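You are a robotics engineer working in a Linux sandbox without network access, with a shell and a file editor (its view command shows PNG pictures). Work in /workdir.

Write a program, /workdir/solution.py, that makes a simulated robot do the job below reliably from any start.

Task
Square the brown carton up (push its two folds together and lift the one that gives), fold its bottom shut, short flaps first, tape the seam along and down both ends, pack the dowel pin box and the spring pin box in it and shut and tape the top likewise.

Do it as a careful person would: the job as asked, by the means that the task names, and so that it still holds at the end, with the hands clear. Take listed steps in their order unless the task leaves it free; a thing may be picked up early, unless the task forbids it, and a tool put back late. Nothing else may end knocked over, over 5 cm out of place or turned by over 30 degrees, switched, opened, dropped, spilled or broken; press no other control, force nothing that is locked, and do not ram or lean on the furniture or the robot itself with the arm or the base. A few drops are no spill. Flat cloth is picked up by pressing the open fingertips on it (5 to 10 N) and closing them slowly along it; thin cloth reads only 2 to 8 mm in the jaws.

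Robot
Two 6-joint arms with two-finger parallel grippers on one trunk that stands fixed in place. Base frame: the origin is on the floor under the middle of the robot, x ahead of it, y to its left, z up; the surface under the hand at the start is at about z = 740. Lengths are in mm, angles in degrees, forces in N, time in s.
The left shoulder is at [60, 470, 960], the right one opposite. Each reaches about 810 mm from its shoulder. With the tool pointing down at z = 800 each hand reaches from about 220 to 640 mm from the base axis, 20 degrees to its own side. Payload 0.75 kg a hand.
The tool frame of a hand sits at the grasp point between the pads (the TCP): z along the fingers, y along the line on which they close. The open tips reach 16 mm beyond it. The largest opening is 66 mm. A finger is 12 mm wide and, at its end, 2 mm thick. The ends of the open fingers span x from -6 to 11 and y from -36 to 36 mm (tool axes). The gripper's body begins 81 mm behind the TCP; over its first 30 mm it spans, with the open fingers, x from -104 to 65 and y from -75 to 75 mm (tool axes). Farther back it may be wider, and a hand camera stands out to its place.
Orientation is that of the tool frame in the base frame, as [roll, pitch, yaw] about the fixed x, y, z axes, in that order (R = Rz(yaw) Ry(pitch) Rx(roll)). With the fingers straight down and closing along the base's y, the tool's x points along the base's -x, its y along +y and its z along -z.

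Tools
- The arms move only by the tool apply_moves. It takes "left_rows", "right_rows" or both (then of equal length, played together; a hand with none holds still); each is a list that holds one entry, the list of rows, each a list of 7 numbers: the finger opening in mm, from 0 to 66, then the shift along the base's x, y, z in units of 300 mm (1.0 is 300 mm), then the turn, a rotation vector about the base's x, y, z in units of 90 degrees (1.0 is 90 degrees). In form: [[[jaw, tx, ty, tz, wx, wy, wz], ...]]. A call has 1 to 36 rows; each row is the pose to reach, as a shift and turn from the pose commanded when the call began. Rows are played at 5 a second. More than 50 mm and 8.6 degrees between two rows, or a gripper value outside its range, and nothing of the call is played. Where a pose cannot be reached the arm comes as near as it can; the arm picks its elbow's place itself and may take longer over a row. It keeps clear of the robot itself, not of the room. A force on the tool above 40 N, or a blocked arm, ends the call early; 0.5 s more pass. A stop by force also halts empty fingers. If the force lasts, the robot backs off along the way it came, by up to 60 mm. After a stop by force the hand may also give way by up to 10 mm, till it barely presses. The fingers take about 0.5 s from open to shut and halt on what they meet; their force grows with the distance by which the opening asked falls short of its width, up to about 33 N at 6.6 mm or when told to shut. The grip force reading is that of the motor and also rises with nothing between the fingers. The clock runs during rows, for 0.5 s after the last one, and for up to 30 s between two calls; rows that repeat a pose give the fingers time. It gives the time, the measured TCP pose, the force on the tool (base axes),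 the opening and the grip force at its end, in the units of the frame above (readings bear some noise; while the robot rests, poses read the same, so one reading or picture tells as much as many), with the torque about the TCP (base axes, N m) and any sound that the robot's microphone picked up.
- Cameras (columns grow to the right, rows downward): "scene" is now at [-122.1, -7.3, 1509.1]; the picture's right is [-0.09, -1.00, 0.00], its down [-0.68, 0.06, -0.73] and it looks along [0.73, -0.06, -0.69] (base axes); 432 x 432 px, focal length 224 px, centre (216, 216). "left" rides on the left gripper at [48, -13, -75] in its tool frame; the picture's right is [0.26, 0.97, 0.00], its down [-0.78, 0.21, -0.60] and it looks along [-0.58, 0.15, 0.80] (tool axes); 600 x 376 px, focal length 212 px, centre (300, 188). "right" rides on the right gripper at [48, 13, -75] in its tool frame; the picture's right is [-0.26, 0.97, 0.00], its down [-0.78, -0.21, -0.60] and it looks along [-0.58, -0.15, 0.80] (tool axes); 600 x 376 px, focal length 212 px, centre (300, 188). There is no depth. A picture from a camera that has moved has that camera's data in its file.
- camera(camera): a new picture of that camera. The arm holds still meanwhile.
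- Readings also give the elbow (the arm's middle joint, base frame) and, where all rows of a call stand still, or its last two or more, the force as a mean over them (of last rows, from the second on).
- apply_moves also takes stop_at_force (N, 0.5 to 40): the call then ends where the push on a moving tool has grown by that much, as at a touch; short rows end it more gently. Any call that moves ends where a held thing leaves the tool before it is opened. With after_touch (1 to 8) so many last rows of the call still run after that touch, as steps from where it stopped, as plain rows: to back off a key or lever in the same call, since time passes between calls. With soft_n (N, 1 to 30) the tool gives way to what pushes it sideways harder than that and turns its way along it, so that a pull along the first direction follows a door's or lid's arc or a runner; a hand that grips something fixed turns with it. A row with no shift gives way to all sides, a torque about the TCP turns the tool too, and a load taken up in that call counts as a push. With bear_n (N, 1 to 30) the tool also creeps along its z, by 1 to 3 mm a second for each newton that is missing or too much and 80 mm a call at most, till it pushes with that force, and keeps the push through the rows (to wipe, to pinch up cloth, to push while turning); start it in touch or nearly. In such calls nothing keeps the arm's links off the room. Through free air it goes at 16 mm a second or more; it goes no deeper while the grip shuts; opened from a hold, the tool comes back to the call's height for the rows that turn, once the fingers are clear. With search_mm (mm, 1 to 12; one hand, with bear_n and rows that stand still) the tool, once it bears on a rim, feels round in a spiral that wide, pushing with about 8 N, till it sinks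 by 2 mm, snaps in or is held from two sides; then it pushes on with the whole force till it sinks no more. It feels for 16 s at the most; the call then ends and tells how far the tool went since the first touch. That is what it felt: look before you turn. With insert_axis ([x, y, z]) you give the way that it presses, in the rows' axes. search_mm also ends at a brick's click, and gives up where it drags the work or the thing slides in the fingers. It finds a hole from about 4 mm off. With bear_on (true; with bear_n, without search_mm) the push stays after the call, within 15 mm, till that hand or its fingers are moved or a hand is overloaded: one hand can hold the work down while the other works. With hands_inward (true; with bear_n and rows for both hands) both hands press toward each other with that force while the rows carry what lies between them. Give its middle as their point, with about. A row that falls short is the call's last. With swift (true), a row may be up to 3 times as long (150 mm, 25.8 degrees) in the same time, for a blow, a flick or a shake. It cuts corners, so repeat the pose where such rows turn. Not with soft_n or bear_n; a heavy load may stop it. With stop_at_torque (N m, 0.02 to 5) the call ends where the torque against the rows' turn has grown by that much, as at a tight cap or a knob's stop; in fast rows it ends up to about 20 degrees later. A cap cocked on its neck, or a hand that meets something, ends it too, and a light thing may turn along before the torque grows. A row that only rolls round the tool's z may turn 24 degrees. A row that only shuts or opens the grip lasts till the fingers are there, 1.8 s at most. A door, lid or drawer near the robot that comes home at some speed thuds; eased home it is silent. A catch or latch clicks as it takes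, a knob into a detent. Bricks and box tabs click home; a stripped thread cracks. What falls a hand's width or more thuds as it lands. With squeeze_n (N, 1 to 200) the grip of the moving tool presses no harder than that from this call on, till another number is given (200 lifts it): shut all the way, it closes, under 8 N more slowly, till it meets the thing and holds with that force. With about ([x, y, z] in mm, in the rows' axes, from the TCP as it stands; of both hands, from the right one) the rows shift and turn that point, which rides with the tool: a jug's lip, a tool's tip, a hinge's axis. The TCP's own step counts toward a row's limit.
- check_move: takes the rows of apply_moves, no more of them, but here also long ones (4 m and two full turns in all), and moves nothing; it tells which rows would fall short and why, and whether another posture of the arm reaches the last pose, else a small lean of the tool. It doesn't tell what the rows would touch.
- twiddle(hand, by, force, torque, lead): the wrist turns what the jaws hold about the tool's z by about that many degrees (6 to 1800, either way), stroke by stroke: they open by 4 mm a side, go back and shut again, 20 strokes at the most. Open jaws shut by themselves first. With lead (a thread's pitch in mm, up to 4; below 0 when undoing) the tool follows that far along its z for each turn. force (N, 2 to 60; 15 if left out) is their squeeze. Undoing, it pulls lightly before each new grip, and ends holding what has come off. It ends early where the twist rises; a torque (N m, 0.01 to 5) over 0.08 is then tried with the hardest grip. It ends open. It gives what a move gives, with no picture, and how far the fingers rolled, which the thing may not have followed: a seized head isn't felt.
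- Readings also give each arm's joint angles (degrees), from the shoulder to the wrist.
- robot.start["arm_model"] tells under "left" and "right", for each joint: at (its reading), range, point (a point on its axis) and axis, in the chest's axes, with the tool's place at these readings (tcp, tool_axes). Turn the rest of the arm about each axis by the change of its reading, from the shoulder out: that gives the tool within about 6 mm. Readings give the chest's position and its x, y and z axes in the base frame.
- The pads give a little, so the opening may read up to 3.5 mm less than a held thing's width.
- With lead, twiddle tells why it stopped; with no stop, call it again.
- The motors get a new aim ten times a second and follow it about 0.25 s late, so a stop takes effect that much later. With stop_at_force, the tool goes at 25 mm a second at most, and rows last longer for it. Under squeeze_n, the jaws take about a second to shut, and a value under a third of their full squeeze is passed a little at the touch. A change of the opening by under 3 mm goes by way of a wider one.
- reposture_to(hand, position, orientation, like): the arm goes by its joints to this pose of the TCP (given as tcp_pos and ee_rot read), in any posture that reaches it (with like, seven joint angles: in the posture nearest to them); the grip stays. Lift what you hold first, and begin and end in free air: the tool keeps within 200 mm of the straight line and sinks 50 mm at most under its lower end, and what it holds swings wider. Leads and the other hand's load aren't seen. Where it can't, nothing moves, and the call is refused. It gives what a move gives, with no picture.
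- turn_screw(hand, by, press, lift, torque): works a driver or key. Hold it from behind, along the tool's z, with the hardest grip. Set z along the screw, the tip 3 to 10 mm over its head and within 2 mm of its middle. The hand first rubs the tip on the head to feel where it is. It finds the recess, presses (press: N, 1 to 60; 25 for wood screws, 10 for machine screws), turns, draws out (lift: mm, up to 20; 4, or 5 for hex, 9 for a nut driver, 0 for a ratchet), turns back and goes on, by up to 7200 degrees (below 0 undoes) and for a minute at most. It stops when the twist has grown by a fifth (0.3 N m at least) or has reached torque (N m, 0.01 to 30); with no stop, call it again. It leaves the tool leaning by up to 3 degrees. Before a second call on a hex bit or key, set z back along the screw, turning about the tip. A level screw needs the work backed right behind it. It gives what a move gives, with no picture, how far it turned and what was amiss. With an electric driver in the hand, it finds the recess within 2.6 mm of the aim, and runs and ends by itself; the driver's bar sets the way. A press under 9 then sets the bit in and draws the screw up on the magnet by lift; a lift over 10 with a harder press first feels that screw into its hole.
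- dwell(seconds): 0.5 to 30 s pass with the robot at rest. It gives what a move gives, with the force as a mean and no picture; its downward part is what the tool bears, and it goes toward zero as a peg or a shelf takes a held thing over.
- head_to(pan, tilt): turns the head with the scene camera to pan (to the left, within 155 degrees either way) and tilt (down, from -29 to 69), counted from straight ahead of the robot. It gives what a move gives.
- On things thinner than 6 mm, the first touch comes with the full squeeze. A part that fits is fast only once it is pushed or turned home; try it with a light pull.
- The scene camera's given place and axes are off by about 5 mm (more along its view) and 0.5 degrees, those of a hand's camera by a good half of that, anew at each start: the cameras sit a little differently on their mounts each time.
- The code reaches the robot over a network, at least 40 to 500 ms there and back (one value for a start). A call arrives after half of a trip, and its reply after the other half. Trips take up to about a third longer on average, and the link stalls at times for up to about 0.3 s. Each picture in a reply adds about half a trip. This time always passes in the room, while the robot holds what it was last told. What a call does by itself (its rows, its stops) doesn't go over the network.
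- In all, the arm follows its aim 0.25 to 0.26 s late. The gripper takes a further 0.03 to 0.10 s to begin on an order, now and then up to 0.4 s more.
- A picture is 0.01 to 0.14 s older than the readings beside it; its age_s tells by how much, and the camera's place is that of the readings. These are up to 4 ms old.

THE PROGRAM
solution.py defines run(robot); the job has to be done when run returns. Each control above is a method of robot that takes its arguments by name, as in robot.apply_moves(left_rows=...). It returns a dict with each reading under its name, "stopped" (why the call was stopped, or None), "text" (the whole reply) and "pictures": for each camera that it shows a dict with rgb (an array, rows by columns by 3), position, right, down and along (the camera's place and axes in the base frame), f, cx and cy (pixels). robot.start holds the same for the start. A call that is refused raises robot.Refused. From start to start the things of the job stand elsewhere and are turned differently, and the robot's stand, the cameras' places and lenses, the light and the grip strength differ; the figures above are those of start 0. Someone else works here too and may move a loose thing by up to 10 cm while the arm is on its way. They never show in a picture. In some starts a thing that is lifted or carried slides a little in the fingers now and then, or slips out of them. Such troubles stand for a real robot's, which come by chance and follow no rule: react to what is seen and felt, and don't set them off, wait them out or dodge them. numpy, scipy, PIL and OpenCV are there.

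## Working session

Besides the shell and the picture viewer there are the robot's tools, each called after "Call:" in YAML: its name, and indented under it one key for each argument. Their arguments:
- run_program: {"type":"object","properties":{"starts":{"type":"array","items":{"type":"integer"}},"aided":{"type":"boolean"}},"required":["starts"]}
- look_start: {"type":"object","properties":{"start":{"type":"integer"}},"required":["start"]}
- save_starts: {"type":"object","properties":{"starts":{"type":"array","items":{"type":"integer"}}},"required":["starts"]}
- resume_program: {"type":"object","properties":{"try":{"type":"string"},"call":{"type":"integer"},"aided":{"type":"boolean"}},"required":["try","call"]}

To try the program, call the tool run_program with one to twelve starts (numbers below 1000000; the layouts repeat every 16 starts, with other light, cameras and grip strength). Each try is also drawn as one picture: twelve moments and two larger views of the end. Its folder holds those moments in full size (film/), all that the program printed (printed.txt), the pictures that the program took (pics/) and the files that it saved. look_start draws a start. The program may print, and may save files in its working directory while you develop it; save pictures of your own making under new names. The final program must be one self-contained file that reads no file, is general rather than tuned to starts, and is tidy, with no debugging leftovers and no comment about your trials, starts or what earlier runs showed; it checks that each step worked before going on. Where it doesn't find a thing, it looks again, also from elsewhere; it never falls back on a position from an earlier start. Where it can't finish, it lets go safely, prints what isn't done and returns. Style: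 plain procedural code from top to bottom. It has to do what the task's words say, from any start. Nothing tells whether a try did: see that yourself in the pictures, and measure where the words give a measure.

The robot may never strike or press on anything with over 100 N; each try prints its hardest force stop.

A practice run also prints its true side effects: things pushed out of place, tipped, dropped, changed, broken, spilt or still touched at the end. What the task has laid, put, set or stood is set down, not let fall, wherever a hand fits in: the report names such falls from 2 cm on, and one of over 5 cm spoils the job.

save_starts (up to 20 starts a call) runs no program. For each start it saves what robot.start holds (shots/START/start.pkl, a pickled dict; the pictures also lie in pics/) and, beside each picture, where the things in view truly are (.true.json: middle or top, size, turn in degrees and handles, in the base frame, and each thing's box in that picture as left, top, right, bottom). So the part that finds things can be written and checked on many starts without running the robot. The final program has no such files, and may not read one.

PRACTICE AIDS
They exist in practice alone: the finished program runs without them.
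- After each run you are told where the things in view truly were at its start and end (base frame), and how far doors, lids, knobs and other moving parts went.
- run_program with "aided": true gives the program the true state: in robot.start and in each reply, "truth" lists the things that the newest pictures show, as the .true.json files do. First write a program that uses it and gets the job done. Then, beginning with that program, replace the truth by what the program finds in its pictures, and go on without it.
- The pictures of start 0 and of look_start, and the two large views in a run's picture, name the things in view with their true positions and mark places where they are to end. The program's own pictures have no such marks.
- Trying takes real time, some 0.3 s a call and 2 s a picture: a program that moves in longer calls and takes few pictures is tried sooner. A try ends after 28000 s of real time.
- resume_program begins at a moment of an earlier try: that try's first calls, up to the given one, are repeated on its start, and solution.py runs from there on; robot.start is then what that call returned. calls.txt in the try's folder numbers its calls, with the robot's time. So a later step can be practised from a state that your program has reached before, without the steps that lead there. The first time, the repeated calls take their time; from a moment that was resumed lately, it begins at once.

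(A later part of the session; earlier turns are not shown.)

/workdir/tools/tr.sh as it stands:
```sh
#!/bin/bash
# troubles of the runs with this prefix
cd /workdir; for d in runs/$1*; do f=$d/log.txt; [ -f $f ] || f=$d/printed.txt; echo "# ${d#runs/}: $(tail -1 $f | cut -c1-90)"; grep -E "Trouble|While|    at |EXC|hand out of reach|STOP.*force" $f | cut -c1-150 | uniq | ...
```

View /workdir/view/a.png

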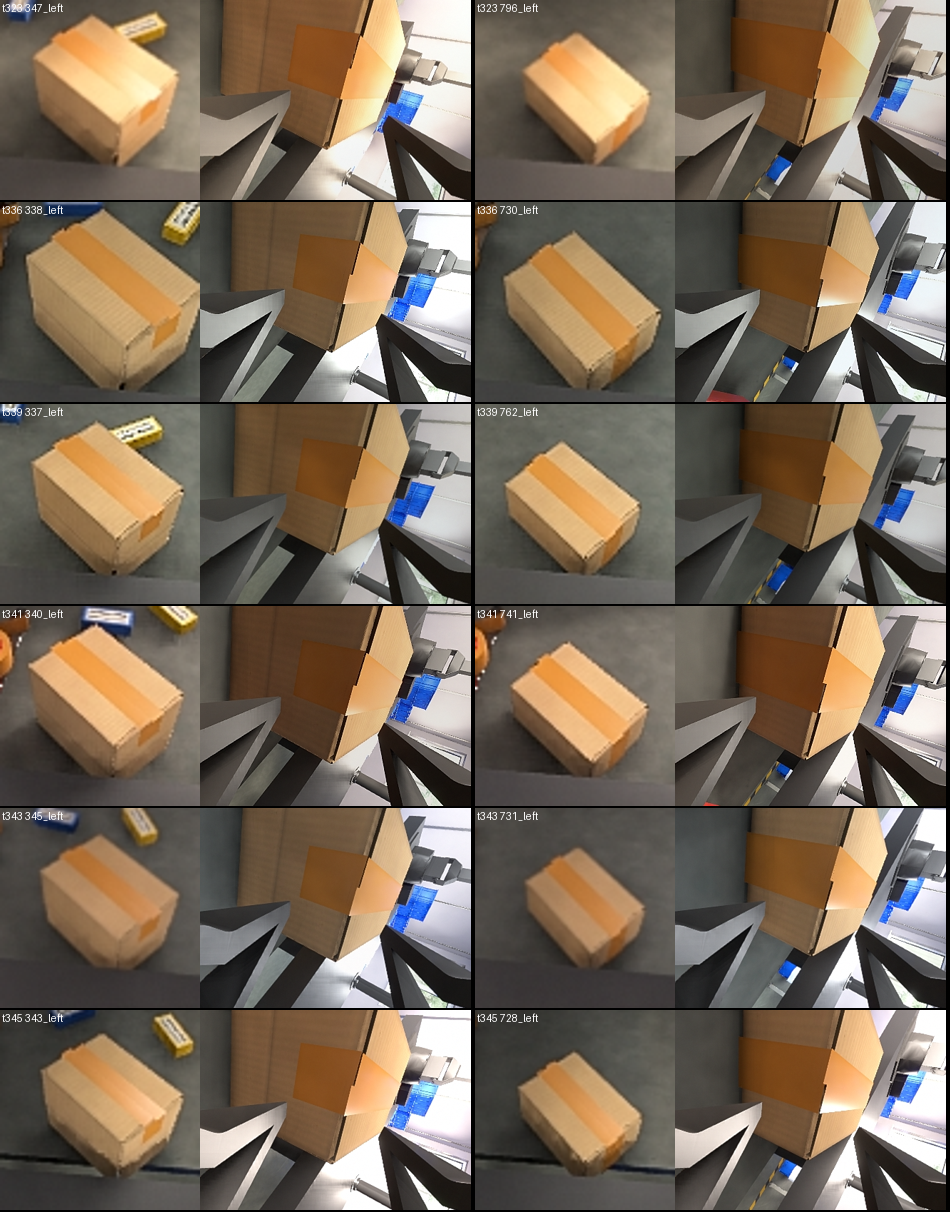

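Call:
run_program:
  starts: [1008,1009,1010,1011,1012,1013,1014,1015,1016,1017,1018,1019]

```text
start 1008: the program ran to its end; ended at 1304 s after 698 calls; force stops 0; side effects: none; picture: runs/111_start1008/film.png
truly, at the start (base frame, mm): dowel pin box middle [597.0, 87.0, 757.0], turned 96.0 degrees; brown carton inside top [357.0, -32.0, 813.0], turned -101.0 degrees; spring pin box middle [580.0, -133.0, 757.0], turned 153.0 degrees; bronze bush middle [502.0, -648.0, 757.0], turned 90.0 degrees; feed roller middle [502.0, -592.0, 759.0], turned 90.0 degrees; brown carton left bottom flap middle [326.0, 5.0, 748.0], turned to 0.0 degrees (shut 90.0, open 0.0); brown carton front bottom flap middle [316.0, -24.0, 742.0], turned to 0.0 degrees (shut 90.0, open 0.0); short sleeve middle [562.0, -648.0, 763.0], turned 90.0 degrees; feed unit base middle [562.0, -790.0, 803.0], turned -90.0 degrees; brown carton left wall middle [407.0, -11.0, 748.0], turned to 2.0 degrees (shut 90.0, open 0.0); bronze bush middle [502.0, -932.0, 757.0], turned 90.0 degrees; feed roller middle [562.0, -592.0, 759.0], turned 90.0 degrees; red tape gun middle [415.0, 239.0, 769.0], turned 2.0 degrees; brown carton back bottom flap middle [289.0, -161.0, 751.0], turned to 0.0 degrees (shut 90.0, open 0.0); short sleeve middle [562.0, -932.0, 763.0], turned 90.0 degrees; brown carton left top flap middle [487.0, -26.0, 748.0], turned to 0.0 degrees (shut 90.0, open 0.0)
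truly, at the end (base frame, mm): brown carton middle [381.0, -34.0, 792.0], turned -132.0 degrees; brown carton left top flap middle [370.0, 60.0, 838.0], turned to 91.9 degrees (shut 90.0, open 0.0); brown carton right top flap middle [280.0, -37.0, 836.0], turned to 95.0 degrees (shut 90.0, open 0.0); brown carton back top flap middle [296.0, 33.0, 843.0], turned to 90.1 degrees (shut 90.0, open 0.0); brown carton front top flap middle [354.0, -10.0, 843.0], turned to 90.4 degrees (shut 90.0, open 0.0); brown carton left wall middle [393.0, 87.0, 792.0], turned to 87.2 degrees (shut 90.0, open 0.0); brown carton right wall middle [257.0, -64.0, 792.0], turned to 87.2 degrees (shut 90.0, open 0.0); brown carton back wall middle [270.0, 57.0, 792.0], turned to 92.8 degrees (shut 90.0, open 0.0); red tape gun middle [407.0, 238.0, 769.0], turned 2.0 degrees
truly, parts that move: brown carton left bottom flap turns from 90 (shut) to 0 (open) degrees: 0 at the start, 0 to 157.9 on the way, 89.7 at the end; brown carton front bottom flap turns from 90 (shut) to 0 (open) degrees: 0 at the start, 0 to 90.4 on the way, 90 at the end; brown carton left wall turns from 90 (shut) to 0 (open) degrees: 2 at the start, 2 to 135 on the way, 87.2 at the end; brown carton back bottom flap turns from 90 (shut) to 0 (open) degrees: 0 at the start, -6 to 90.5 on the way, 90 at the end; brown carton left top flap turns from 90 (shut) to 0 (open) degrees: 0 at the start, -41.1 to 159 on the way, 91.9 at the end; brown carton back wall turns from 90 (shut) to 0 (open) degrees: 178 at the start, 45 to 178 on the way, 92.8 at the end; brown carton right top flap turns from 90 (shut) to 0 (open) degrees: -0 at the start, -37.9 to 165.1 on the way, 95 at the end; brown carton back top flap turns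 from 90 (shut) to 0 (open) degrees: 0 at the start, -99.9 to 90.5 on the way, 90.1 at the end
The carton is packed, shut and taped.

start 1009: the program ran to its end; ended at 1518 s after 722 calls; force stops 0; side effects: none; picture: runs/111_start1009/film.png
truly, at the start (base frame, mm): dowel pin box middle [626.0, -119.0, 757.0], turned 172.0 degrees; brown carton inside top [332.0, -40.0, 813.0], turned -90.0 degrees; spring pin box middle [625.0, -216.0, 757.0], turned -158.0 degrees; brown carton left wall middle [377.0, -10.0, 748.0], turned to 2.0 degrees (shut 90.0, open 0.0); red tape gun middle [415.0, 139.0, 769.0], turned 2.0 degrees; brown carton left bottom flap middle [294.0, -10.0, 748.0], turned to 0.0 degrees (shut 90.0, open 0.0); brown carton left top flap middle [459.0, -10.0, 748.0], turned to 0.0 degrees (shut 90.0, open 0.0); brown carton front bottom flap middle [290.0, -40.0, 742.0], turned to 0.0 degrees (shut 90.0, open 0.0); brown carton front top flap middle [463.0, -40.0, 742.0], turned to 0.0 degrees (shut 90.0, open 0.0); brown carton back wall middle [377.0, -180.0, 751.0], turned to 178.0 degrees (shut 90.0, open 0.0); brown carton back bottom flap middle [290.0, -180.0, 751.0], turned to 0.0 degrees (shut 90.0, open 0.0); brown carton back top flap middle [463.0, -180.0, 751.0], turned to 0.0 degrees (shut 90.0, open 0.0)
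truly, at the end (base frame, mm): brown carton middle [435.0, -99.0, 792.0], turned -94.0 degrees; brown carton front top flap middle [400.0, -96.0, 843.0], turned to 90.2 degrees (shut 90.0, open 0.0); brown carton back top flap middle [327.0, -97.0, 843.0], turned to 89.7 degrees (shut 90.0, open 0.0); red tape gun middle [416.0, 141.0, 769.0], turned 2.0 degrees; brown carton back wall middle [292.0, -95.0, 792.0], turned to 92.8 degrees (shut 90.0, open 0.0); brown carton left wall middle [371.0, 5.0, 792.0], turned to 87.2 degrees (shut 90.0, open 0.0)
truly, parts that move: brown carton left wall turns from 90 (shut) to 0 (open) degrees: 2 at the start, 2 to 133.7 on the way, 87.2 at the end; brown carton left bottom flap turns from 90 (shut) to 0 (open) degrees: 0 at the start, 0 to 167.7 on the way, 89.7 at the end; brown carton left top flap turns from 90 (shut) to 0 (open) degrees: 0 at the start, -38.3 to 144.1 on the way, 89.9 at the end; brown carton front bottom flap turns from 90 (shut) to 0 (open) degrees: 0 at the start, 0 to 90.5 on the way, 90 at the end; brown carton front top flap turns from 90 (shut) to 0 (open) degrees: 0 at the start, -33.4 to 90.4 on the way, 90.2 at the end; brown carton back wall turns from 90 (shut) to 0 (open) degrees: 178 at the start, 46.3 to 178 on the way, 92.8 at the end; brown carton back bottom flap turns from 90 (shut) to 0 (open) degrees: 0 at the start, -7.1 to 90.5 on the way, 90 at the end; brown carton back top flap turns from 90 (shut) to 0 (open) degrees: 0 at the start, -98 to 90.4 on the way, 89.7 at the end
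The carton is packed, shut and taped.

start 1010: the program ran to its end; ended at 1392 s after 651 calls; force stops 0; side effects: none; picture: runs/111_start1010/film.png
truly, at the start (base frame, mm): dowel pin box middle [594.0, 161.0, 757.0], turned 121.0 degrees; brown carton inside top [306.0, 63.0, 813.0], turned -98.0 degrees; spring pin box middle [483.0, -173.0, 757.0], turned 66.0 degrees; brown carton back wall middle [331.0, -82.0, 751.0], turned to 178.0 degrees (shut 90.0, open 0.0); brown carton back top flap middle [416.0, -94.0, 751.0], turned to 0.0 degrees (shut 90.0, open 0.0); brown carton back bottom flap middle [245.0, -70.0, 751.0], turned to 0.0 degrees (shut 90.0, open 0.0); brown carton left wall middle [354.0, 87.0, 748.0], turned to 2.0 degrees (shut 90.0, open 0.0); brown carton front bottom flap middle [265.0, 69.0, 742.0], turned to 0.0 degrees (shut 90.0, open 0.0); brown carton left top flap middle [436.0, 75.0, 748.0], turned to 0.0 degrees (shut 90.0, open 0.0); brown carton left bottom flap middle [273.0, 98.0, 748.0], turned to 0.0 degrees (shut 90.0, open 0.0)
truly, at the end (base frame, mm): brown carton middle [378.0, -35.0, 792.0], turned -132.0 degrees; brown carton left top flap middle [367.0, 58.0, 839.0], turned to 90.0 degrees (shut 90.0, open 0.0); brown carton right top flap middle [277.0, -38.0, 839.0], turned to 90.2 degrees (shut 90.0, open 0.0); brown carton back top flap middle [293.0, 32.0, 843.0], turned to 89.9 degrees (shut 90.0, open 0.0); brown carton front top flap middle [351.0, -11.0, 843.0], turned to 90.3 degrees (shut 90.0, open 0.0); brown carton left wall middle [390.0, 86.0, 792.0], turned to 87.2 degrees (shut 90.0, open 0.0); brown carton right wall middle [254.0, -66.0, 792.0],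 turned to 87.2 degrees (shut 90.0, open 0.0); brown carton back wall middle [266.0, 56.0, 792.0], turned to 92.8 degrees (shut 90.0, open 0.0); red tape gun middle [410.0, 345.0, 769.0], turned 2.0 degrees
truly, parts that move: brown carton back wall turns from 90 (shut) to 0 (open) degrees: 178 at the start, 47.9 to 178 on the way, 92.8 at the end; brown carton back top flap turns from 90 (shut) to 0 (open) degrees: 0 at the start, -97 to 90.4 on the way, 89.9 at the end; brown carton back bottom flap turns from 90 (shut) to 0 (open) degrees: 0 at the start, -7.3 to 90.4 on the way, 90 at the end; brown carton left wall turns from 90 (shut) to 0 (open) degrees: 2 at the start, 2 to 132.1 on the way, 87.2 at the end; brown carton front bottom flap turns from 90 (shut) to 0 (open) degrees: 0 at the start, 0 to 90.4 on the way, 90 at the end; brown carton left top flap turns from 90 (shut) to 0 (open) degrees: 0 at the start, -35.2 to 144 on the way, 90 at the end; brown carton left bottom flap turns from 90 (shut) to 0 (open) degrees: 0 at the start, 0 to 163.9 on the way, 89.7 at the end; brown carton right bottom flap turns from 90 (shut) to 0 (open) degrees: 0.1 at the start, 0.1 to 160 on the way, 89.7 at the end
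Trouble while packing the second box: stopped in row 9 (left hand): the held thing left the tool; the commanded pose is now the measured one
The carton is packed, shut and taped.

start 1011: the program ran to its end; ended at 1378 s after 657 calls; force stops 0; side effects: none; picture: runs/111_start1011/film.png
truly, at the start (base frame, mm): brown carton middle [399.0, 243.0, 742.0], turned -61.0 degrees; dowel pin box middle [632.0, 224.0, 757.0], turned 175.0 degrees; brown carton inside top [360.0, 221.0, 813.0], turned -61.0 degrees; spring pin box middle [548.0, -24.0, 757.0], turned 112.0 degrees; red tape gun middle [410.0, 440.0, 769.0], turned 2.0 degrees; brown carton left wall middle [384.0, 269.0, 748.0], turned to 2.0 degrees (shut 90.0, open 0.0); brown carton left top flap middle [456.0, 310.0, 748.0], turned to 0.0 degrees (shut 90.0, open 0.0); brown carton left bottom flap middle [312.0, 229.0, 748.0], turned to 0.0 degrees (shut 90.0, open 0.0); brown carton front top flap middle [474.0, 285.0, 742.0], turned to 0.0 degrees (shut 90.0, open 0.0); brown carton front bottom flap middle [323.0, 201.0, 742.0], turned to 0.0 degrees (shut 90.0, open 0.0); brown carton back bottom flap middle [391.0, 79.0, 751.0], turned to 0.0 degrees (shut 90.0, open 0.0); brown carton back wall middle [467.0, 121.0, 751.0], turned to 178.0 degrees (shut 90.0, open 0.0); brown carton back top flap middle [542.0, 163.0, 751.0], turned to 0.0 degrees (shut 90.0, open 0.0)
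truly, at the end (base frame, mm): brown carton middle [379.0, -47.0, 792.0], turned -137.0 degrees; brown carton left top flap middle [377.0, 47.0, 839.0], turned to 90.6 degrees (shut 90.0, open 0.0); brown carton back top flap middle [300.0, 27.0, 843.0], turned to 90.0 degrees (shut 90.0, open 0.0); brown carton front top flap middle [354.0, -21.0, 843.0], turned to 90.4 degrees (shut 90.0, open 0.0); brown carton right top flap middle [278.0, -41.0, 837.0], turned to 93.2 degrees (shut 90.0, open 0.0); brown carton left wall middle [401.0, 73.0, 792.0], turned to 87.3 degrees (shut 90.0, open 0.0); brown carton back wall middle [276.0, 53.0, 792.0], turned to 92.7 degrees (shut 90.0, open 0.0); brown carton right wall middle [253.0, -67.0, 792.0], turned to 87.3 degrees (shut 90.0, open 0.0)
truly, parts that move: brown carton left wall turns from 90 (shut) to 0 (open) degrees: 2 at the start, 2 to 132.1 on the way, 87.3 at the end; brown carton left top flap turns from 90 (shut) to 0 (open) degrees: 0 at the start, -37.4 to 153.7 on the way, 90.6 at the end; brown carton left bottom flap turns from 90 (shut) to 0 (open) degrees: 0 at the start, 0 to 155.4 on the way, 89.7 at the end; brown carton front top flap turns from 90 (shut) to 0 (open) degrees: 0 at the start, -34.8 to 90.4 on the way, 90.4 at the end; brown carton front bottom flap turns from 90 (shut) to 0 (open) degrees: 0 at the start, 0 to 90.4 on the way, 90 at the end; brown carton back bottom flap turns from 90 (shut) to 0 (open) degrees: 0 at the start, -6.2 to 90.5 on the way, 90 at the end; brown carton back wall turns from 90 (shut) to 0 (open) degrees: 178 at the start, 47.9 to 178 on the way, 92.7 at the end; brown carton back top flap turns from 90 (shut) to 0 (open) degrees: 0 at the start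, -95.4 to 90.4 on the way, 90 at the end
The carton is packed, shut and taped.

start 1012: the program ran to its end; ended at 1434 s after 655 calls; force stops 0; side effects: none; picture: runs/111_start1012/film.png
truly, at the start (base frame, mm): dowel pin box middle [615.0, 125.0, 757.0], turned 81.0 degrees; brown carton inside top [332.0, 110.0, 813.0], turned -90.0 degrees; spring pin box middle [554.0, -173.0, 757.0], turned 53.0 degrees; brown carton back wall middle [376.0, -30.0, 751.0], turned to 178.0 degrees (shut 90.0, open 0.0); brown carton back bottom flap middle [290.0, -30.0, 751.0], turned to 0.0 degrees (shut 90.0, open 0.0); red tape gun middle [415.0, 289.0, 769.0], turned 2.0 degrees; brown carton back top flap middle [463.0, -30.0, 751.0], turned to 0.0 degrees (shut 90.0, open 0.0); brown carton left wall middle [376.0, 140.0, 748.0], turned to 2.0 degrees (shut 90.0, open 0.0); brown carton left bottom flap middle [294.0, 140.0, 748.0], turned to 0.0 degrees (shut 90.0, open 0.0); brown carton left top flap middle [459.0, 140.0, 748.0], turned to 0.0 degrees (shut 90.0, open 0.0); brown carton front bottom flap middle [290.0, 110.0, 742.0], turned to 0.0 degrees (shut 90.0, open 0.0); brown carton front top flap middle [463.0, 110.0, 742.0], turned to 0.0 degrees (shut 90.0, open 0.0)
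truly, at the end (base frame, mm): brown carton middle [374.0, -41.0, 792.0], turned -132.0 degrees; brown carton left top flap middle [364.0, 53.0, 839.0], turned to 90.0 degrees (shut 90.0, open 0.0); brown carton back top flap middle [290.0, 27.0, 843.0], turned to 90.0 degrees (shut 90.0, open 0.0); brown carton right top flap middle [273.0, -43.0, 837.0], turned to 92.6 degrees (shut 90.0, open 0.0); brown carton front top flap middle [347.0, -17.0, 843.0], turned to 90.4 degrees (shut 90.0, open 0.0); brown carton left wall middle [387.0, 80.0, 792.0], turned to 87.2 degrees (shut 90.0, open 0.0); brown carton right wall middle [250.0, -70.0, 792.0], turned to 87.2 degrees (shut 90.0, open 0.0); brown carton back wall middle [263.0, 51.0, 792.0], turned to 92.8 degrees (shut 90.0, open 0.0); red tape gun middle [418.0, 298.0, 769.0], turned 1.0 degrees
truly, parts that move: brown carton back wall turns from 90 (shut) to 0 (open) degrees: 178 at the start, 45 to 178 on the way, 92.8 at the end; brown carton back bottom flap turns from 90 (shut) to 0 (open) degrees: 0 at the start, -8.2 to 90.5 on the way, 90 at the end; brown carton back top flap turns from 90 (shut) to 0 (open) degrees: 0 at the start, -97.1 to 90.4 on the way, 90 at the end; brown carton left wall turns from 90 (shut) to 0 (open) degrees: 2 at the start, 2 to 135 on the way, 87.2 at the end; brown carton left bottom flap turns from 90 (shut) to 0 (open) degrees: 0 at the start, 0 to 163.9 on the way, 89.7 at the end; brown carton left top flap turns from 90 (shut) to 0 (open) degrees: 0 at the start, -40.2 to 144.2 on the way, 90 at the end; brown carton front bottom flap turns from 90 (shut) to 0 (open) degrees: 0 at the start, 0 to 90.5 on the way, 90 at the end; brown carton front top flap turns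 from 90 (shut) to 0 (open) degrees: 0 at the start, -34.8 to 90.4 on the way, 90.4 at the end
The carton is packed, shut and taped.

start 1013: the program ran to its end; ended at 1209 s after 646 calls; force stops 0; side effects: none; picture: runs/111_start1013/film.png
truly, at the start (base frame, mm): brown carton middle [377.0, 60.0, 742.0], turned -90.0 degrees; dowel pin box middle [586.0, 10.0, 757.0], turned -95.0 degrees; brown carton inside top [332.0, 60.0, 813.0], turned -90.0 degrees; spring pin box middle [627.0, -136.0, 757.0], turned 40.0 degrees; red tape gun middle [415.0, 239.0, 769.0], turned 2.0 degrees; brown carton left wall middle [376.0, 90.0, 748.0], turned to 2.0 degrees (shut 90.0, open 0.0); brown carton left bottom flap middle [294.0, 90.0, 748.0], turned to 0.0 degrees (shut 90.0, open 0.0); brown carton left top flap middle [459.0, 90.0, 748.0], turned to 0.0 degrees (shut 90.0, open 0.0); bronze bush middle [502.0, -648.0, 757.0], turned 90.0 degrees; brown carton front bottom flap middle [290.0, 60.0, 742.0], turned to 0.0 degrees (shut 90.0, open 0.0); brown carton front top flap middle [463.0, 60.0, 742.0], turned to 0.0 degrees (shut 90.0, open 0.0); feed roller middle [502.0, -592.0, 759.0], turned 90.0 degrees; short sleeve middle [562.0, -648.0, 763.0], turned 90.0 degrees; feed unit base middle [562.0, -790.0, 803.0], turned -90.0 degrees; feed roller middle [562.0, -592.0, 759.0], turned 90.0 degrees; brown carton back wall middle [376.0, -80.0, 751.0], turned to 178.0 degrees (shut 90.0, open 0.0)
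truly, at the end (base frame, mm): brown carton middle [368.0, -35.0, 792.0], turned -137.0 degrees; brown carton left top flap middle [367.0, 60.0, 839.0], turned to 90.0 degrees (shut 90.0, open 0.0); brown carton back top flap middle [290.0, 40.0, 843.0], turned to 90.0 degrees (shut 90.0, open 0.0); brown carton front top flap middle [344.0, -9.0, 843.0], turned to 90.4 degrees (shut 90.0, open 0.0); brown carton right top flap middle [268.0, -28.0, 837.0], turned to 93.9 degrees (shut 90.0, open 0.0); brown carton left wall middle [392.0, 85.0, 792.0], turned to 87.2 degrees (shut 90.0, open 0.0); brown carton back wall middle [266.0, 66.0, 792.0], turned to 92.8 degrees (shut 90.0, open 0.0); red tape gun middle [422.0, 245.0, 769.0], turned 1.0 degrees; brown carton right wall middle [243.0, -54.0, 792.0], turned to 87.2 degrees (shut 90.0, open 0.0)
truly, parts that move: brown carton left wall turns from 90 (shut) to 0 (open) degrees: 2 at the start, 2 to 135 on the way, 87.2 at the end; brown carton left bottom flap turns from 90 (shut) to 0 (open) degrees: 0 at the start, 0 to 163.7 on the way, 89.7 at the end; brown carton left top flap turns from 90 (shut) to 0 (open) degrees: 0 at the start, -38.8 to 144.3 on the way, 90 at the end; brown carton front bottom flap turns from 90 (shut) to 0 (open) degrees: 0 at the start, 0 to 90.6 on the way, 90 at the end; brown carton front top flap turns from 90 (shut) to 0 (open) degrees: 0 at the start, -34.3 to 90.4 on the way, 90.4 at the end; brown carton back wall turns from 90 (shut) to 0 (open) degrees: 178 at the start, 45 to 178 on the way, 92.8 at the end; brown carton back bottom flap turns from 90 (shut) to 0 (open) degrees: 0 at the start, -6.8 to 90.5 on the way, 90 at the end; brown carton back top flap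 turns from 90 (shut) to 0 (open) degrees: 0 at the start, -97.1 to 90.5 on the way, 90 at the end
The carton is packed, shut and taped.

start 1014: the program ran to its end; ended at 1298 s after 635 calls; force stops 0; side effects: none; picture: runs/111_start1014/film.png
truly, at the start (base frame, mm): brown carton middle [347.0, -42.0, 742.0], turned -62.0 degrees; dowel pin box middle [590.0, 51.0, 757.0], turned -166.0 degrees; brown carton inside top [308.0, -63.0, 813.0], turned -62.0 degrees; spring pin box middle [637.0, -62.0, 757.0], turned -169.0 degrees; brown carton back wall middle [413.0, -165.0, 751.0], turned to 178.0 degrees (shut 90.0, open 0.0); brown carton back bottom flap middle [337.0, -206.0, 751.0], turned to 0.0 degrees (shut 90.0, open 0.0); brown carton back top flap middle [489.0, -124.0, 751.0], turned to 0.0 degrees (shut 90.0, open 0.0); red tape gun middle [415.0, 239.0, 769.0], turned 2.0 degrees; brown carton left top flap middle [405.0, 24.0, 748.0], turned to 0.0 degrees (shut 90.0, open 0.0); brown carton left wall middle [333.0, -15.0, 748.0], turned to 2.0 degrees (shut 90.0, open 0.0); brown carton front top flap middle [423.0, -1.0, 742.0], turned to 0.0 degrees (shut 90.0, open 0.0); brown carton front bottom flap middle [271.0, -83.0, 742.0], turned to 0.0 degrees (shut 90.0, open 0.0); brown carton left bottom flap middle [260.0, -54.0, 748.0], turned to 0.0 degrees (shut 90.0, open 0.0); bronze bush middle [502.0, -536.0, 757.0], turned 90.0 degrees
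truly, at the end (base frame, mm): brown carton middle [386.0, -51.0, 792.0], turned -136.0 degrees; brown carton left top flap middle [383.0, 43.0, 839.0], turned to 90.6 degrees (shut 90.0, open 0.0); brown carton right top flap middle [285.0, -46.0, 839.0], turned to 90.4 degrees (shut 90.0, open 0.0); brown carton front top flap middle [361.0, -25.0, 843.0], turned to 90.4 degrees (shut 90.0, open 0.0); brown carton back top flap middle [307.0, 23.0, 843.0], turned to 90.0 degrees (shut 90.0, open 0.0); brown carton left wall middle [408.0, 69.0, 792.0], turned to 87.2 degrees (shut 90.0, open 0.0); brown carton right wall middle [260.0, -71.0, 792.0], turned to 87.2 degrees (shut 90.0, open 0.0); brown carton back wall middle [282.0, 48.0, 792.0], turned to 92.8 degrees (shut 90.0, open 0.0); red tape gun middle [401.0, 245.0, 769.0], turned 0.0 degrees
truly, parts that move: brown carton back wall turns from 90 (shut) to 0 (open) degrees: 178 at the start, 45 to 178 on the way, 92.8 at the end; brown carton back bottom flap turns from 90 (shut) to 0 (open) degrees: 0 at the start, -5.7 to 90.5 on the way, 90 at the end; brown carton back top flap turns from 90 (shut) to 0 (open) degrees: 0 at the start, -97.1 to 90.4 on the way, 90 at the end; brown carton left top flap turns from 90 (shut) to 0 (open) degrees: 0 at the start, -35.6 to 159 on the way, 90.6 at the end; brown carton left wall turns from 90 (shut) to 0 (open) degrees: 2 at the start, 2 to 135 on the way, 87.2 at the end; brown carton front top flap turns from 90 (shut) to 0 (open) degrees: 0 at the start, -36.4 to 90.4 on the way, 90.4 at the end; brown carton front bottom flap turns from 90 (shut) to 0 (open) degrees: 0 at the start, 0 to 90.5 on the way, 90 at the end; brown carton left bottom flap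 turns from 90 (shut) to 0 (open) degrees: 0 at the start, 0 to 161.7 on the way, 89.7 at the end
The carton is packed, shut and taped.

start 1015: the program ran to its end; ended at 1205 s after 636 calls; force stops 0; side effects: none; picture: runs/111_start1015/film.png
truly, at the start (base frame, mm): dowel pin box middle [617.0, 151.0, 757.0], turned 77.0 degrees; brown carton inside top [273.0, 100.0, 813.0], turned -91.0 degrees; spring pin box middle [618.0, -65.0, 757.0], turned -155.0 degrees; red tape gun middle [415.0, 339.0, 769.0], turned 2.0 degrees; brown carton left top flap middle [400.0, 128.0, 748.0], turned to 0.0 degrees (shut 90.0, open 0.0); brown carton front top flap middle [404.0, 98.0, 742.0], turned to 0.0 degrees (shut 90.0, open 0.0); brown carton left wall middle [318.0, 130.0, 748.0], turned to 2.0 degrees (shut 90.0, open 0.0); brown carton back wall middle [315.0, -40.0, 751.0], turned to 178.0 degrees (shut 90.0, open 0.0); brown carton back top flap middle [402.0, -42.0, 751.0], turned to 0.0 degrees (shut 90.0, open 0.0); brown carton back bottom flap middle [229.0, -39.0, 751.0], turned to 0.0 degrees (shut 90.0, open 0.0); brown carton left bottom flap middle [236.0, 131.0, 748.0], turned to 0.0 degrees (shut 90.0, open 0.0); carton leaflet middle [810.0, 124.0, 873.0], turned -86.0 degrees
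truly, at the end (base frame, mm): brown carton middle [380.0, -50.0, 792.0], turned -136.0 degrees; brown carton left top flap middle [376.0, 44.0, 839.0], turned to 90.0 degrees (shut 90.0, open 0.0); brown carton back top flap middle [300.0, 24.0, 843.0], turned to 90.0 degrees (shut 90.0, open 0.0); brown carton right top flap middle [279.0, -45.0, 839.0], turned to 90.2 degrees (shut 90.0, open 0.0); brown carton front top flap middle [355.0, -24.0, 843.0], turned to 90.3 degrees (shut 90.0, open 0.0); brown carton left wall middle [401.0, 70.0, 792.0], turned to 87.2 degrees (shut 90.0, open 0.0); brown carton back wall middle [276.0, 49.0, 792.0], turned to 92.8 degrees (shut 90.0, open 0.0); brown carton right wall middle [254.0, -71.0, 792.0], turned to 87.2 degrees (shut 90.0, open 0.0); red tape gun middle [433.0, 350.0, 769.0], turned 0.0 degrees
truly, parts that move: brown carton left top flap turns from 90 (shut) to 0 (open) degrees: 0 at the start, -36.7 to 154.1 on the way, 90 at the end; brown carton front top flap turns from 90 (shut) to 0 (open) degrees: 0 at the start, -36.2 to 90.4 on the way, 90.3 at the end; brown carton left wall turns from 90 (shut) to 0 (open) degrees: 2 at the start, 2 to 132.5 on the way, 87.2 at the end; brown carton back wall turns from 90 (shut) to 0 (open) degrees: 178 at the start, 47.5 to 178 on the way, 92.8 at the end; brown carton back top flap turns from 90 (shut) to 0 (open) degrees: 0 at the start, -97 to 90.4 on the way, 90 at the end; brown carton back bottom flap turns from 90 (shut) to 0 (open) degrees: 0 at the start, -7 to 90.4 on the way, 90 at the end; brown carton left bottom flap turns from 90 (shut) to 0 (open) degrees: 0 at the start, 0 to 160 on the way, 89.7 at the end; brown carton front bottom flap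 turns from 90 (shut) to 0 (open) degrees: 0.1 at the start, 0.1 to 90.5 on the way, 90 at the end
The carton is packed, shut and taped.

start 1016: the program ran to its end; ended at 1234 s after 660 calls; force stops 0; side effects: none; picture: runs/111_start1016/film.png
truly, at the start (base frame, mm): dowel pin box middle [594.0, 82.0, 757.0], turned -163.0 degrees; brown carton inside top [328.0, -14.0, 813.0], turned -80.0 degrees; spring pin box middle [585.0, -167.0, 757.0], turned -99.0 degrees; brown carton back wall middle [397.0, -144.0, 751.0], turned to 178.0 degrees (shut 90.0, open 0.0); brown carton back bottom flap middle [312.0, -159.0, 751.0], turned to 0.0 degrees (shut 90.0, open 0.0); brown carton back top flap middle [482.0, -128.0, 751.0], turned to 0.0 degrees (shut 90.0, open 0.0); brown carton front bottom flap middle [287.0, -22.0, 742.0], turned to 0.0 degrees (shut 90.0, open 0.0); brown carton left wall middle [367.0, 23.0, 748.0], turned to 2.0 degrees (shut 90.0, open 0.0); brown carton left bottom flap middle [286.0, 9.0, 748.0], turned to 0.0 degrees (shut 90.0, open 0.0); brown carton front top flap middle [457.0, 9.0, 742.0], turned to 0.0 degrees (shut 90.0, open 0.0); brown carton left top flap middle [448.0, 38.0, 748.0], turned to 0.0 degrees (shut 90.0, open 0.0)
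truly, at the end (base frame, mm): brown carton middle [379.0, -43.0, 792.0], turned -132.0 degrees; brown carton left top flap middle [370.0, 51.0, 835.0], turned to 96.1 degrees (shut 90.0, open 0.0); brown carton back top flap middle [295.0, 25.0, 843.0], turned to 90.1 degrees (shut 90.0, open 0.0); brown carton right top flap middle [278.0, -45.0, 836.0], turned to 94.8 degrees (shut 90.0, open 0.0); brown carton front top flap middle [352.0, -19.0, 843.0], turned to 90.5 degrees (shut 90.0, open 0.0); brown carton left wall middle [392.0, 79.0, 792.0], turned to 87.3 degrees (shut 90.0, open 0.0); brown carton right wall middle [255.0, -72.0, 792.0], turned to 87.3 degrees (shut 90.0, open 0.0); brown carton back wall middle [268.0, 49.0, 792.0], turned to 92.7 degrees (shut 90.0, open 0.0); red tape gun middle [437.0, 253.0, 769.0], turned 0.0 degrees
truly, parts that move: brown carton back wall turns from 90 (shut) to 0 (open) degrees: 178 at the start, 45 to 178 on the way, 92.7 at the end; brown carton back bottom flap turns from 90 (shut) to 0 (open) degrees: 0 at the start, -5.3 to 90.6 on the way, 90 at the end; brown carton back top flap turns from 90 (shut) to 0 (open) degrees: 0 at the start, -97.1 to 90.6 on the way, 90.1 at the end; brown carton front bottom flap turns from 90 (shut) to 0 (open) degrees: 0 at the start, 0 to 90.8 on the way, 90 at the end; brown carton left wall turns from 90 (shut) to 0 (open) degrees: 2 at the start, 2 to 135 on the way, 87.3 at the end; brown carton left bottom flap turns from 90 (shut) to 0 (open) degrees: 0 at the start, 0 to 166.8 on the way, 89.7 at the end; brown carton front top flap turns from 90 (shut) to 0 (open) degrees: 0 at the start, -35.4 to 90.5 on the way, 90.5 at the end; brown carton left top flap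 turns from 90 (shut) to 0 (open) degrees: 0 at the start, -38.9 to 164.6 on the way, 96.1 at the end
The carton is packed, shut and taped.

start 1017: the program ran to its end; ended at 1135 s after 632 calls; force stops 0; side effects: none; picture: runs/111_start1017/film.png
truly, at the start (base frame, mm): dowel pin box middle [655.0, 101.0, 757.0], turned -58.0 degrees; brown carton inside top [383.0, 110.0, 813.0], turned -103.0 degrees; spring pin box middle [597.0, -150.0, 757.0], turned -152.0 degrees; brown carton left bottom flap middle [353.0, 147.0, 748.0], turned to 0.0 degrees (shut 90.0, open 0.0); brown carton left wall middle [433.0, 129.0, 748.0], turned to 2.0 degrees (shut 90.0, open 0.0); brown carton front bottom flap middle [342.0, 119.0, 742.0], turned to 0.0 degrees (shut 90.0, open 0.0); red tape gun middle [465.0, 339.0, 769.0], turned 2.0 degrees; brown carton left top flap middle [514.0, 111.0, 748.0], turned to 0.0 degrees (shut 90.0, open 0.0); bronze bush middle [552.0, -832.0, 757.0], turned 90.0 degrees; brown carton back bottom flap middle [312.0, -18.0, 751.0], turned to 0.0 degrees (shut 90.0, open 0.0); feed unit base middle [612.0, -690.0, 803.0], turned -90.0 degrees; brown carton back wall middle [396.0, -37.0, 751.0], turned to 178.0 degrees (shut 90.0, open 0.0); feed roller middle [552.0, -492.0, 759.0], turned 90.0 degrees; feed roller middle [552.0, -888.0, 759.0], turned 90.0 degrees; short sleeve middle [612.0, -548.0, 763.0], turned 90.0 degrees; short sleeve middle [612.0, -832.0, 763.0], turned 90.0 degrees
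truly, at the end (base frame, mm): brown carton middle [375.0, -42.0, 792.0], turned -137.0 degrees; brown carton left top flap middle [374.0, 52.0, 838.0], turned to 92.6 degrees (shut 90.0, open 0.0); brown carton back top flap middle [297.0, 33.0, 843.0], turned to 90.1 degrees (shut 90.0, open 0.0); brown carton front top flap middle [351.0, -16.0, 843.0], turned to 90.4 degrees (shut 90.0, open 0.0); brown carton right top flap middle [274.0, -35.0, 837.0], turned to 94.2 degrees (shut 90.0, open 0.0); brown carton left wall middle [399.0, 78.0, 792.0], turned to 87.3 degrees (shut 90.0, open 0.0); brown carton back wall middle [273.0, 59.0, 792.0], turned to 92.7 degrees (shut 90.0, open 0.0); brown carton right wall middle [249.0, -61.0, 792.0], turned to 87.3 degrees (shut 90.0, open 0.0); red tape gun middle [454.0, 341.0, 769.0], turned 0.0 degrees
truly, parts that move: brown carton left bottom flap turns from 90 (shut) to 0 (open) degrees: 0 at the start, 0 to 163.3 on the way, 89.7 at the end; brown carton left wall turns from 90 (shut) to 0 (open) degrees: 2 at the start, 2 to 135 on the way, 87.3 at the end; brown carton front bottom flap turns from 90 (shut) to 0 (open) degrees: 0 at the start, 0 to 90.5 on the way, 90 at the end; brown carton left top flap turns from 90 (shut) to 0 (open) degrees: 0 at the start, -40.8 to 161.6 on the way, 92.6 at the end; brown carton back bottom flap turns from 90 (shut) to 0 (open) degrees: 0 at the start, -6.7 to 90.5 on the way, 90 at the end; brown carton back wall turns from 90 (shut) to 0 (open) degrees: 178 at the start, 45 to 178 on the way, 92.7 at the end; brown carton back top flap turns from 90 (shut) to 0 (open) degrees: 0 at the start, -103.7 to 90.5 on the way, 90.1 at the end; brown carton right bottom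 flap turns from 90 (shut) to 0 (open) degrees: 0.1 at the start, 0.1 to 166.8 on the way, 89.7 at the end
The carton is packed, shut and taped.

start 1018: the program ran to its end; ended at 1158 s after 642 calls; force stops 0; side effects: none; picture: runs/111_start1018/film.png
truly, at the start (base frame, mm): brown carton middle [385.0, 67.0, 742.0], turned -79.0 degrees; dowel pin box middle [638.0, 197.0, 757.0], turned 149.0 degrees; brown carton inside top [341.0, 59.0, 813.0], turned -79.0 degrees; spring pin box middle [631.0, 62.0, 757.0], turned -71.0 degrees; brown carton back bottom flap middle [327.0, -87.0, 751.0], turned to 0.0 degrees (shut 90.0, open 0.0); red tape gun middle [430.0, 336.0, 769.0], turned 0.0 degrees; brown carton left wall middle [379.0, 97.0, 748.0], turned to 2.0 degrees (shut 90.0, open 0.0); brown carton left top flap middle [460.0, 112.0, 748.0], turned to 0.0 degrees (shut 90.0, open 0.0); brown carton back wall middle [411.0, -70.0, 751.0], turned to 178.0 degrees (shut 90.0, open 0.0); brown carton left bottom flap middle [298.0, 81.0, 748.0], turned to 0.0 degrees (shut 90.0, open 0.0); brown carton front bottom flap middle [300.0, 51.0, 742.0], turned to 0.0 degrees (shut 90.0, open 0.0); brown carton front top flap middle [470.0, 83.0, 742.0], turned to 0.0 degrees (shut 90.0, open 0.0); brown carton back top flap middle [496.0, -54.0, 751.0], turned to 0.0 degrees (shut 90.0, open 0.0)
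truly, at the end (base frame, mm): brown carton middle [381.0, -47.0, 792.0], turned -136.0 degrees; brown carton left top flap middle [377.0, 47.0, 837.0], turned to 93.5 degrees (shut 90.0, open 0.0); brown carton back top flap middle [301.0, 25.0, 843.0], turned to 90.1 degrees (shut 90.0, open 0.0); brown carton front top flap middle [356.0, -22.0, 843.0], turned to 90.4 degrees (shut 90.0, open 0.0); brown carton right top flap middle [280.0, -43.0, 837.0], turned to 93.9 degrees (shut 90.0, open 0.0); brown carton left wall middle [401.0, 73.0, 792.0], turned to 87.3 degrees (shut 90.0, open 0.0); brown carton back wall middle [276.0, 51.0, 792.0], turned to 92.7 degrees (shut 90.0, open 0.0); brown carton right wall middle [256.0, -69.0, 792.0], turned to 87.3 degrees (shut 90.0, open 0.0); red tape gun middle [436.0, 340.0, 769.0], turned -1.0 degrees
truly, parts that move: brown carton back bottom flap turns from 90 (shut) to 0 (open) degrees: 0 at the start, -5.4 to 90.5 on the way, 90 at the end; brown carton left wall turns from 90 (shut) to 0 (open) degrees: 2 at the start, 2 to 135 on the way, 87.3 at the end; brown carton left top flap turns from 90 (shut) to 0 (open) degrees: 0 at the start, -39.7 to 159.9 on the way, 93.5 at the end; brown carton back wall turns from 90 (shut) to 0 (open) degrees: 178 at the start, 45 to 178 on the way, 92.7 at the end; brown carton left bottom flap turns from 90 (shut) to 0 (open) degrees: 0 at the start, 0 to 162.9 on the way, 89.7 at the end; brown carton front bottom flap turns from 90 (shut) to 0 (open) degrees: 0 at the start, 0 to 90.6 on the way, 90 at the end; brown carton front top flap turns from 90 (shut) to 0 (open) degrees: 0 at the start, -36.5 to 90.4 on the way, 90.4 at the end; brown carton back top flap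 turns from 90 (shut) to 0 (open) degrees: 0 at the start, -97 to 90.5 on the way, 90.1 at the end
The carton is packed, shut and taped.

start 1019: the program ran to its end; ended at 1407 s after 677 calls; force stops 0; side effects: none; picture: runs/111_start1019/film.png
truly, at the start (base frame, mm): dowel pin box middle [597.0, 185.0, 757.0], turned 27.0 degrees; brown carton inside top [355.0, 109.0, 813.0], turned -91.0 degrees; spring pin box middle [570.0, -1.0, 757.0], turned -54.0 degrees; brown carton back bottom flap middle [311.0, -30.0, 751.0], turned to 0.0 degrees (shut 90.0, open 0.0); brown carton back wall middle [397.0, -32.0, 751.0], turned to 178.0 degrees (shut 90.0, open 0.0); brown carton left bottom flap middle [317.0, 140.0, 748.0], turned to 0.0 degrees (shut 90.0, open 0.0); brown carton left wall middle [400.0, 138.0, 748.0], turned to 2.0 degrees (shut 90.0, open 0.0); brown carton back top flap middle [484.0, -33.0, 751.0], turned to 0.0 degrees (shut 90.0, open 0.0); brown carton front bottom flap middle [313.0, 109.0, 742.0], turned to 0.0 degrees (shut 90.0, open 0.0); brown carton left top flap middle [482.0, 137.0, 748.0], turned to 0.0 degrees (shut 90.0, open 0.0); red tape gun middle [422.0, 395.0, 769.0], turned 4.0 degrees; brown carton front top flap middle [486.0, 107.0, 742.0], turned to 0.0 degrees (shut 90.0, open 0.0); feed roller middle [502.0, -392.0, 759.0], turned 90.0 degrees; feed roller middle [562.0, -392.0, 759.0], turned 90.0 degrees
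truly, at the end (base frame, mm): brown carton middle [380.0, -33.0, 792.0], turned -132.0 degrees; brown carton left top flap middle [370.0, 61.0, 836.0], turned to 94.6 degrees (shut 90.0, open 0.0); brown carton right top flap middle [279.0, -35.0, 837.0], turned to 93.5 degrees (shut 90.0, open 0.0); brown carton back top flap middle [296.0, 35.0, 843.0], turned to 90.0 degrees (shut 90.0, open 0.0); brown carton front top flap middle [353.0, -9.0, 843.0], turned to 90.5 degrees (shut 90.0, open 0.0); brown carton left wall middle [393.0, 88.0, 792.0], turned to 87.2 degrees (shut 90.0, open 0.0); brown carton right wall middle [256.0, -62.0, 792.0], turned to 87.2 degrees (shut 90.0, open 0.0); brown carton back wall middle [269.0, 59.0, 792.0], turned to 92.8 degrees (shut 90.0, open 0.0)
truly, parts that move: brown carton back bottom flap turns from 90 (shut) to 0 (open) degrees: 0 at the start, -5.9 to 90.6 on the way, 90 at the end; brown carton back wall turns from 90 (shut) to 0 (open) degrees: 178 at the start, 45 to 178 on the way, 92.8 at the end; brown carton left bottom flap turns from 90 (shut) to 0 (open) degrees: 0 at the start, 0 to 165.9 on the way, 89.7 at the end; brown carton left wall turns from 90 (shut) to 0 (open) degrees: 2 at the start, 2 to 135 on the way, 87.2 at the end; brown carton back top flap turns from 90 (shut) to 0 (open) degrees: 0 at the start, -97.1 to 90.5 on the way, 90 at the end; brown carton front bottom flap turns from 90 (shut) to 0 (open) degrees: 0 at the start, 0 to 90.5 on the way, 90 at the end; brown carton left top flap turns from 90 (shut) to 0 (open) degrees: 0 at the start, -40.3 to 164.1 on the way, 94.6 at the end; brown carton front top flap turns from 90 (shut) to 0 (open) degrees: 0 at the start, -34 to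 90.5 on the way, 90.5 at the end
Trouble while packing the first box: what the hand came for has been moved
The carton is packed, shut and taped.
```

```bash
cd /workdir && cp solution.py final_111.py && tools/tr.sh 111 && python tools/ends.py 111 0 6 && cp view/a.png view/e1.png && python tools/ends.py 111 6 6 && cp view/a.png view/e2.png
```

```text
# 111_start1008: The carton is packed, shut and taped.
# 111_start1009: The carton is packed, shut and taped.
# 111_start1010: The carton is packed, shut and taped.
Trouble while packing the second box: stopped in row 9 (left hand): the held thing left the tool; the commanded pose is now the measured one
# 111_start1011: The carton is packed, shut and taped.
# 111_start1012: The carton is packed, shut and taped.
# 111_start1013: The carton is packed, shut and taped.
# 111_start1014: The carton is packed, shut and taped.
# 111_start1015: The carton is packed, shut and taped.
# 111_start1016: The carton is packed, shut and taped.
# 111_start1017: The carton is packed, shut and taped.
# 111_start1018: The carton is packed, shut and taped.
# 111_start1019: The carton is packed, shut and taped.
Trouble while packing the first box: what the hand came for has been moved
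(950, 1212)
(950, 1212)
```

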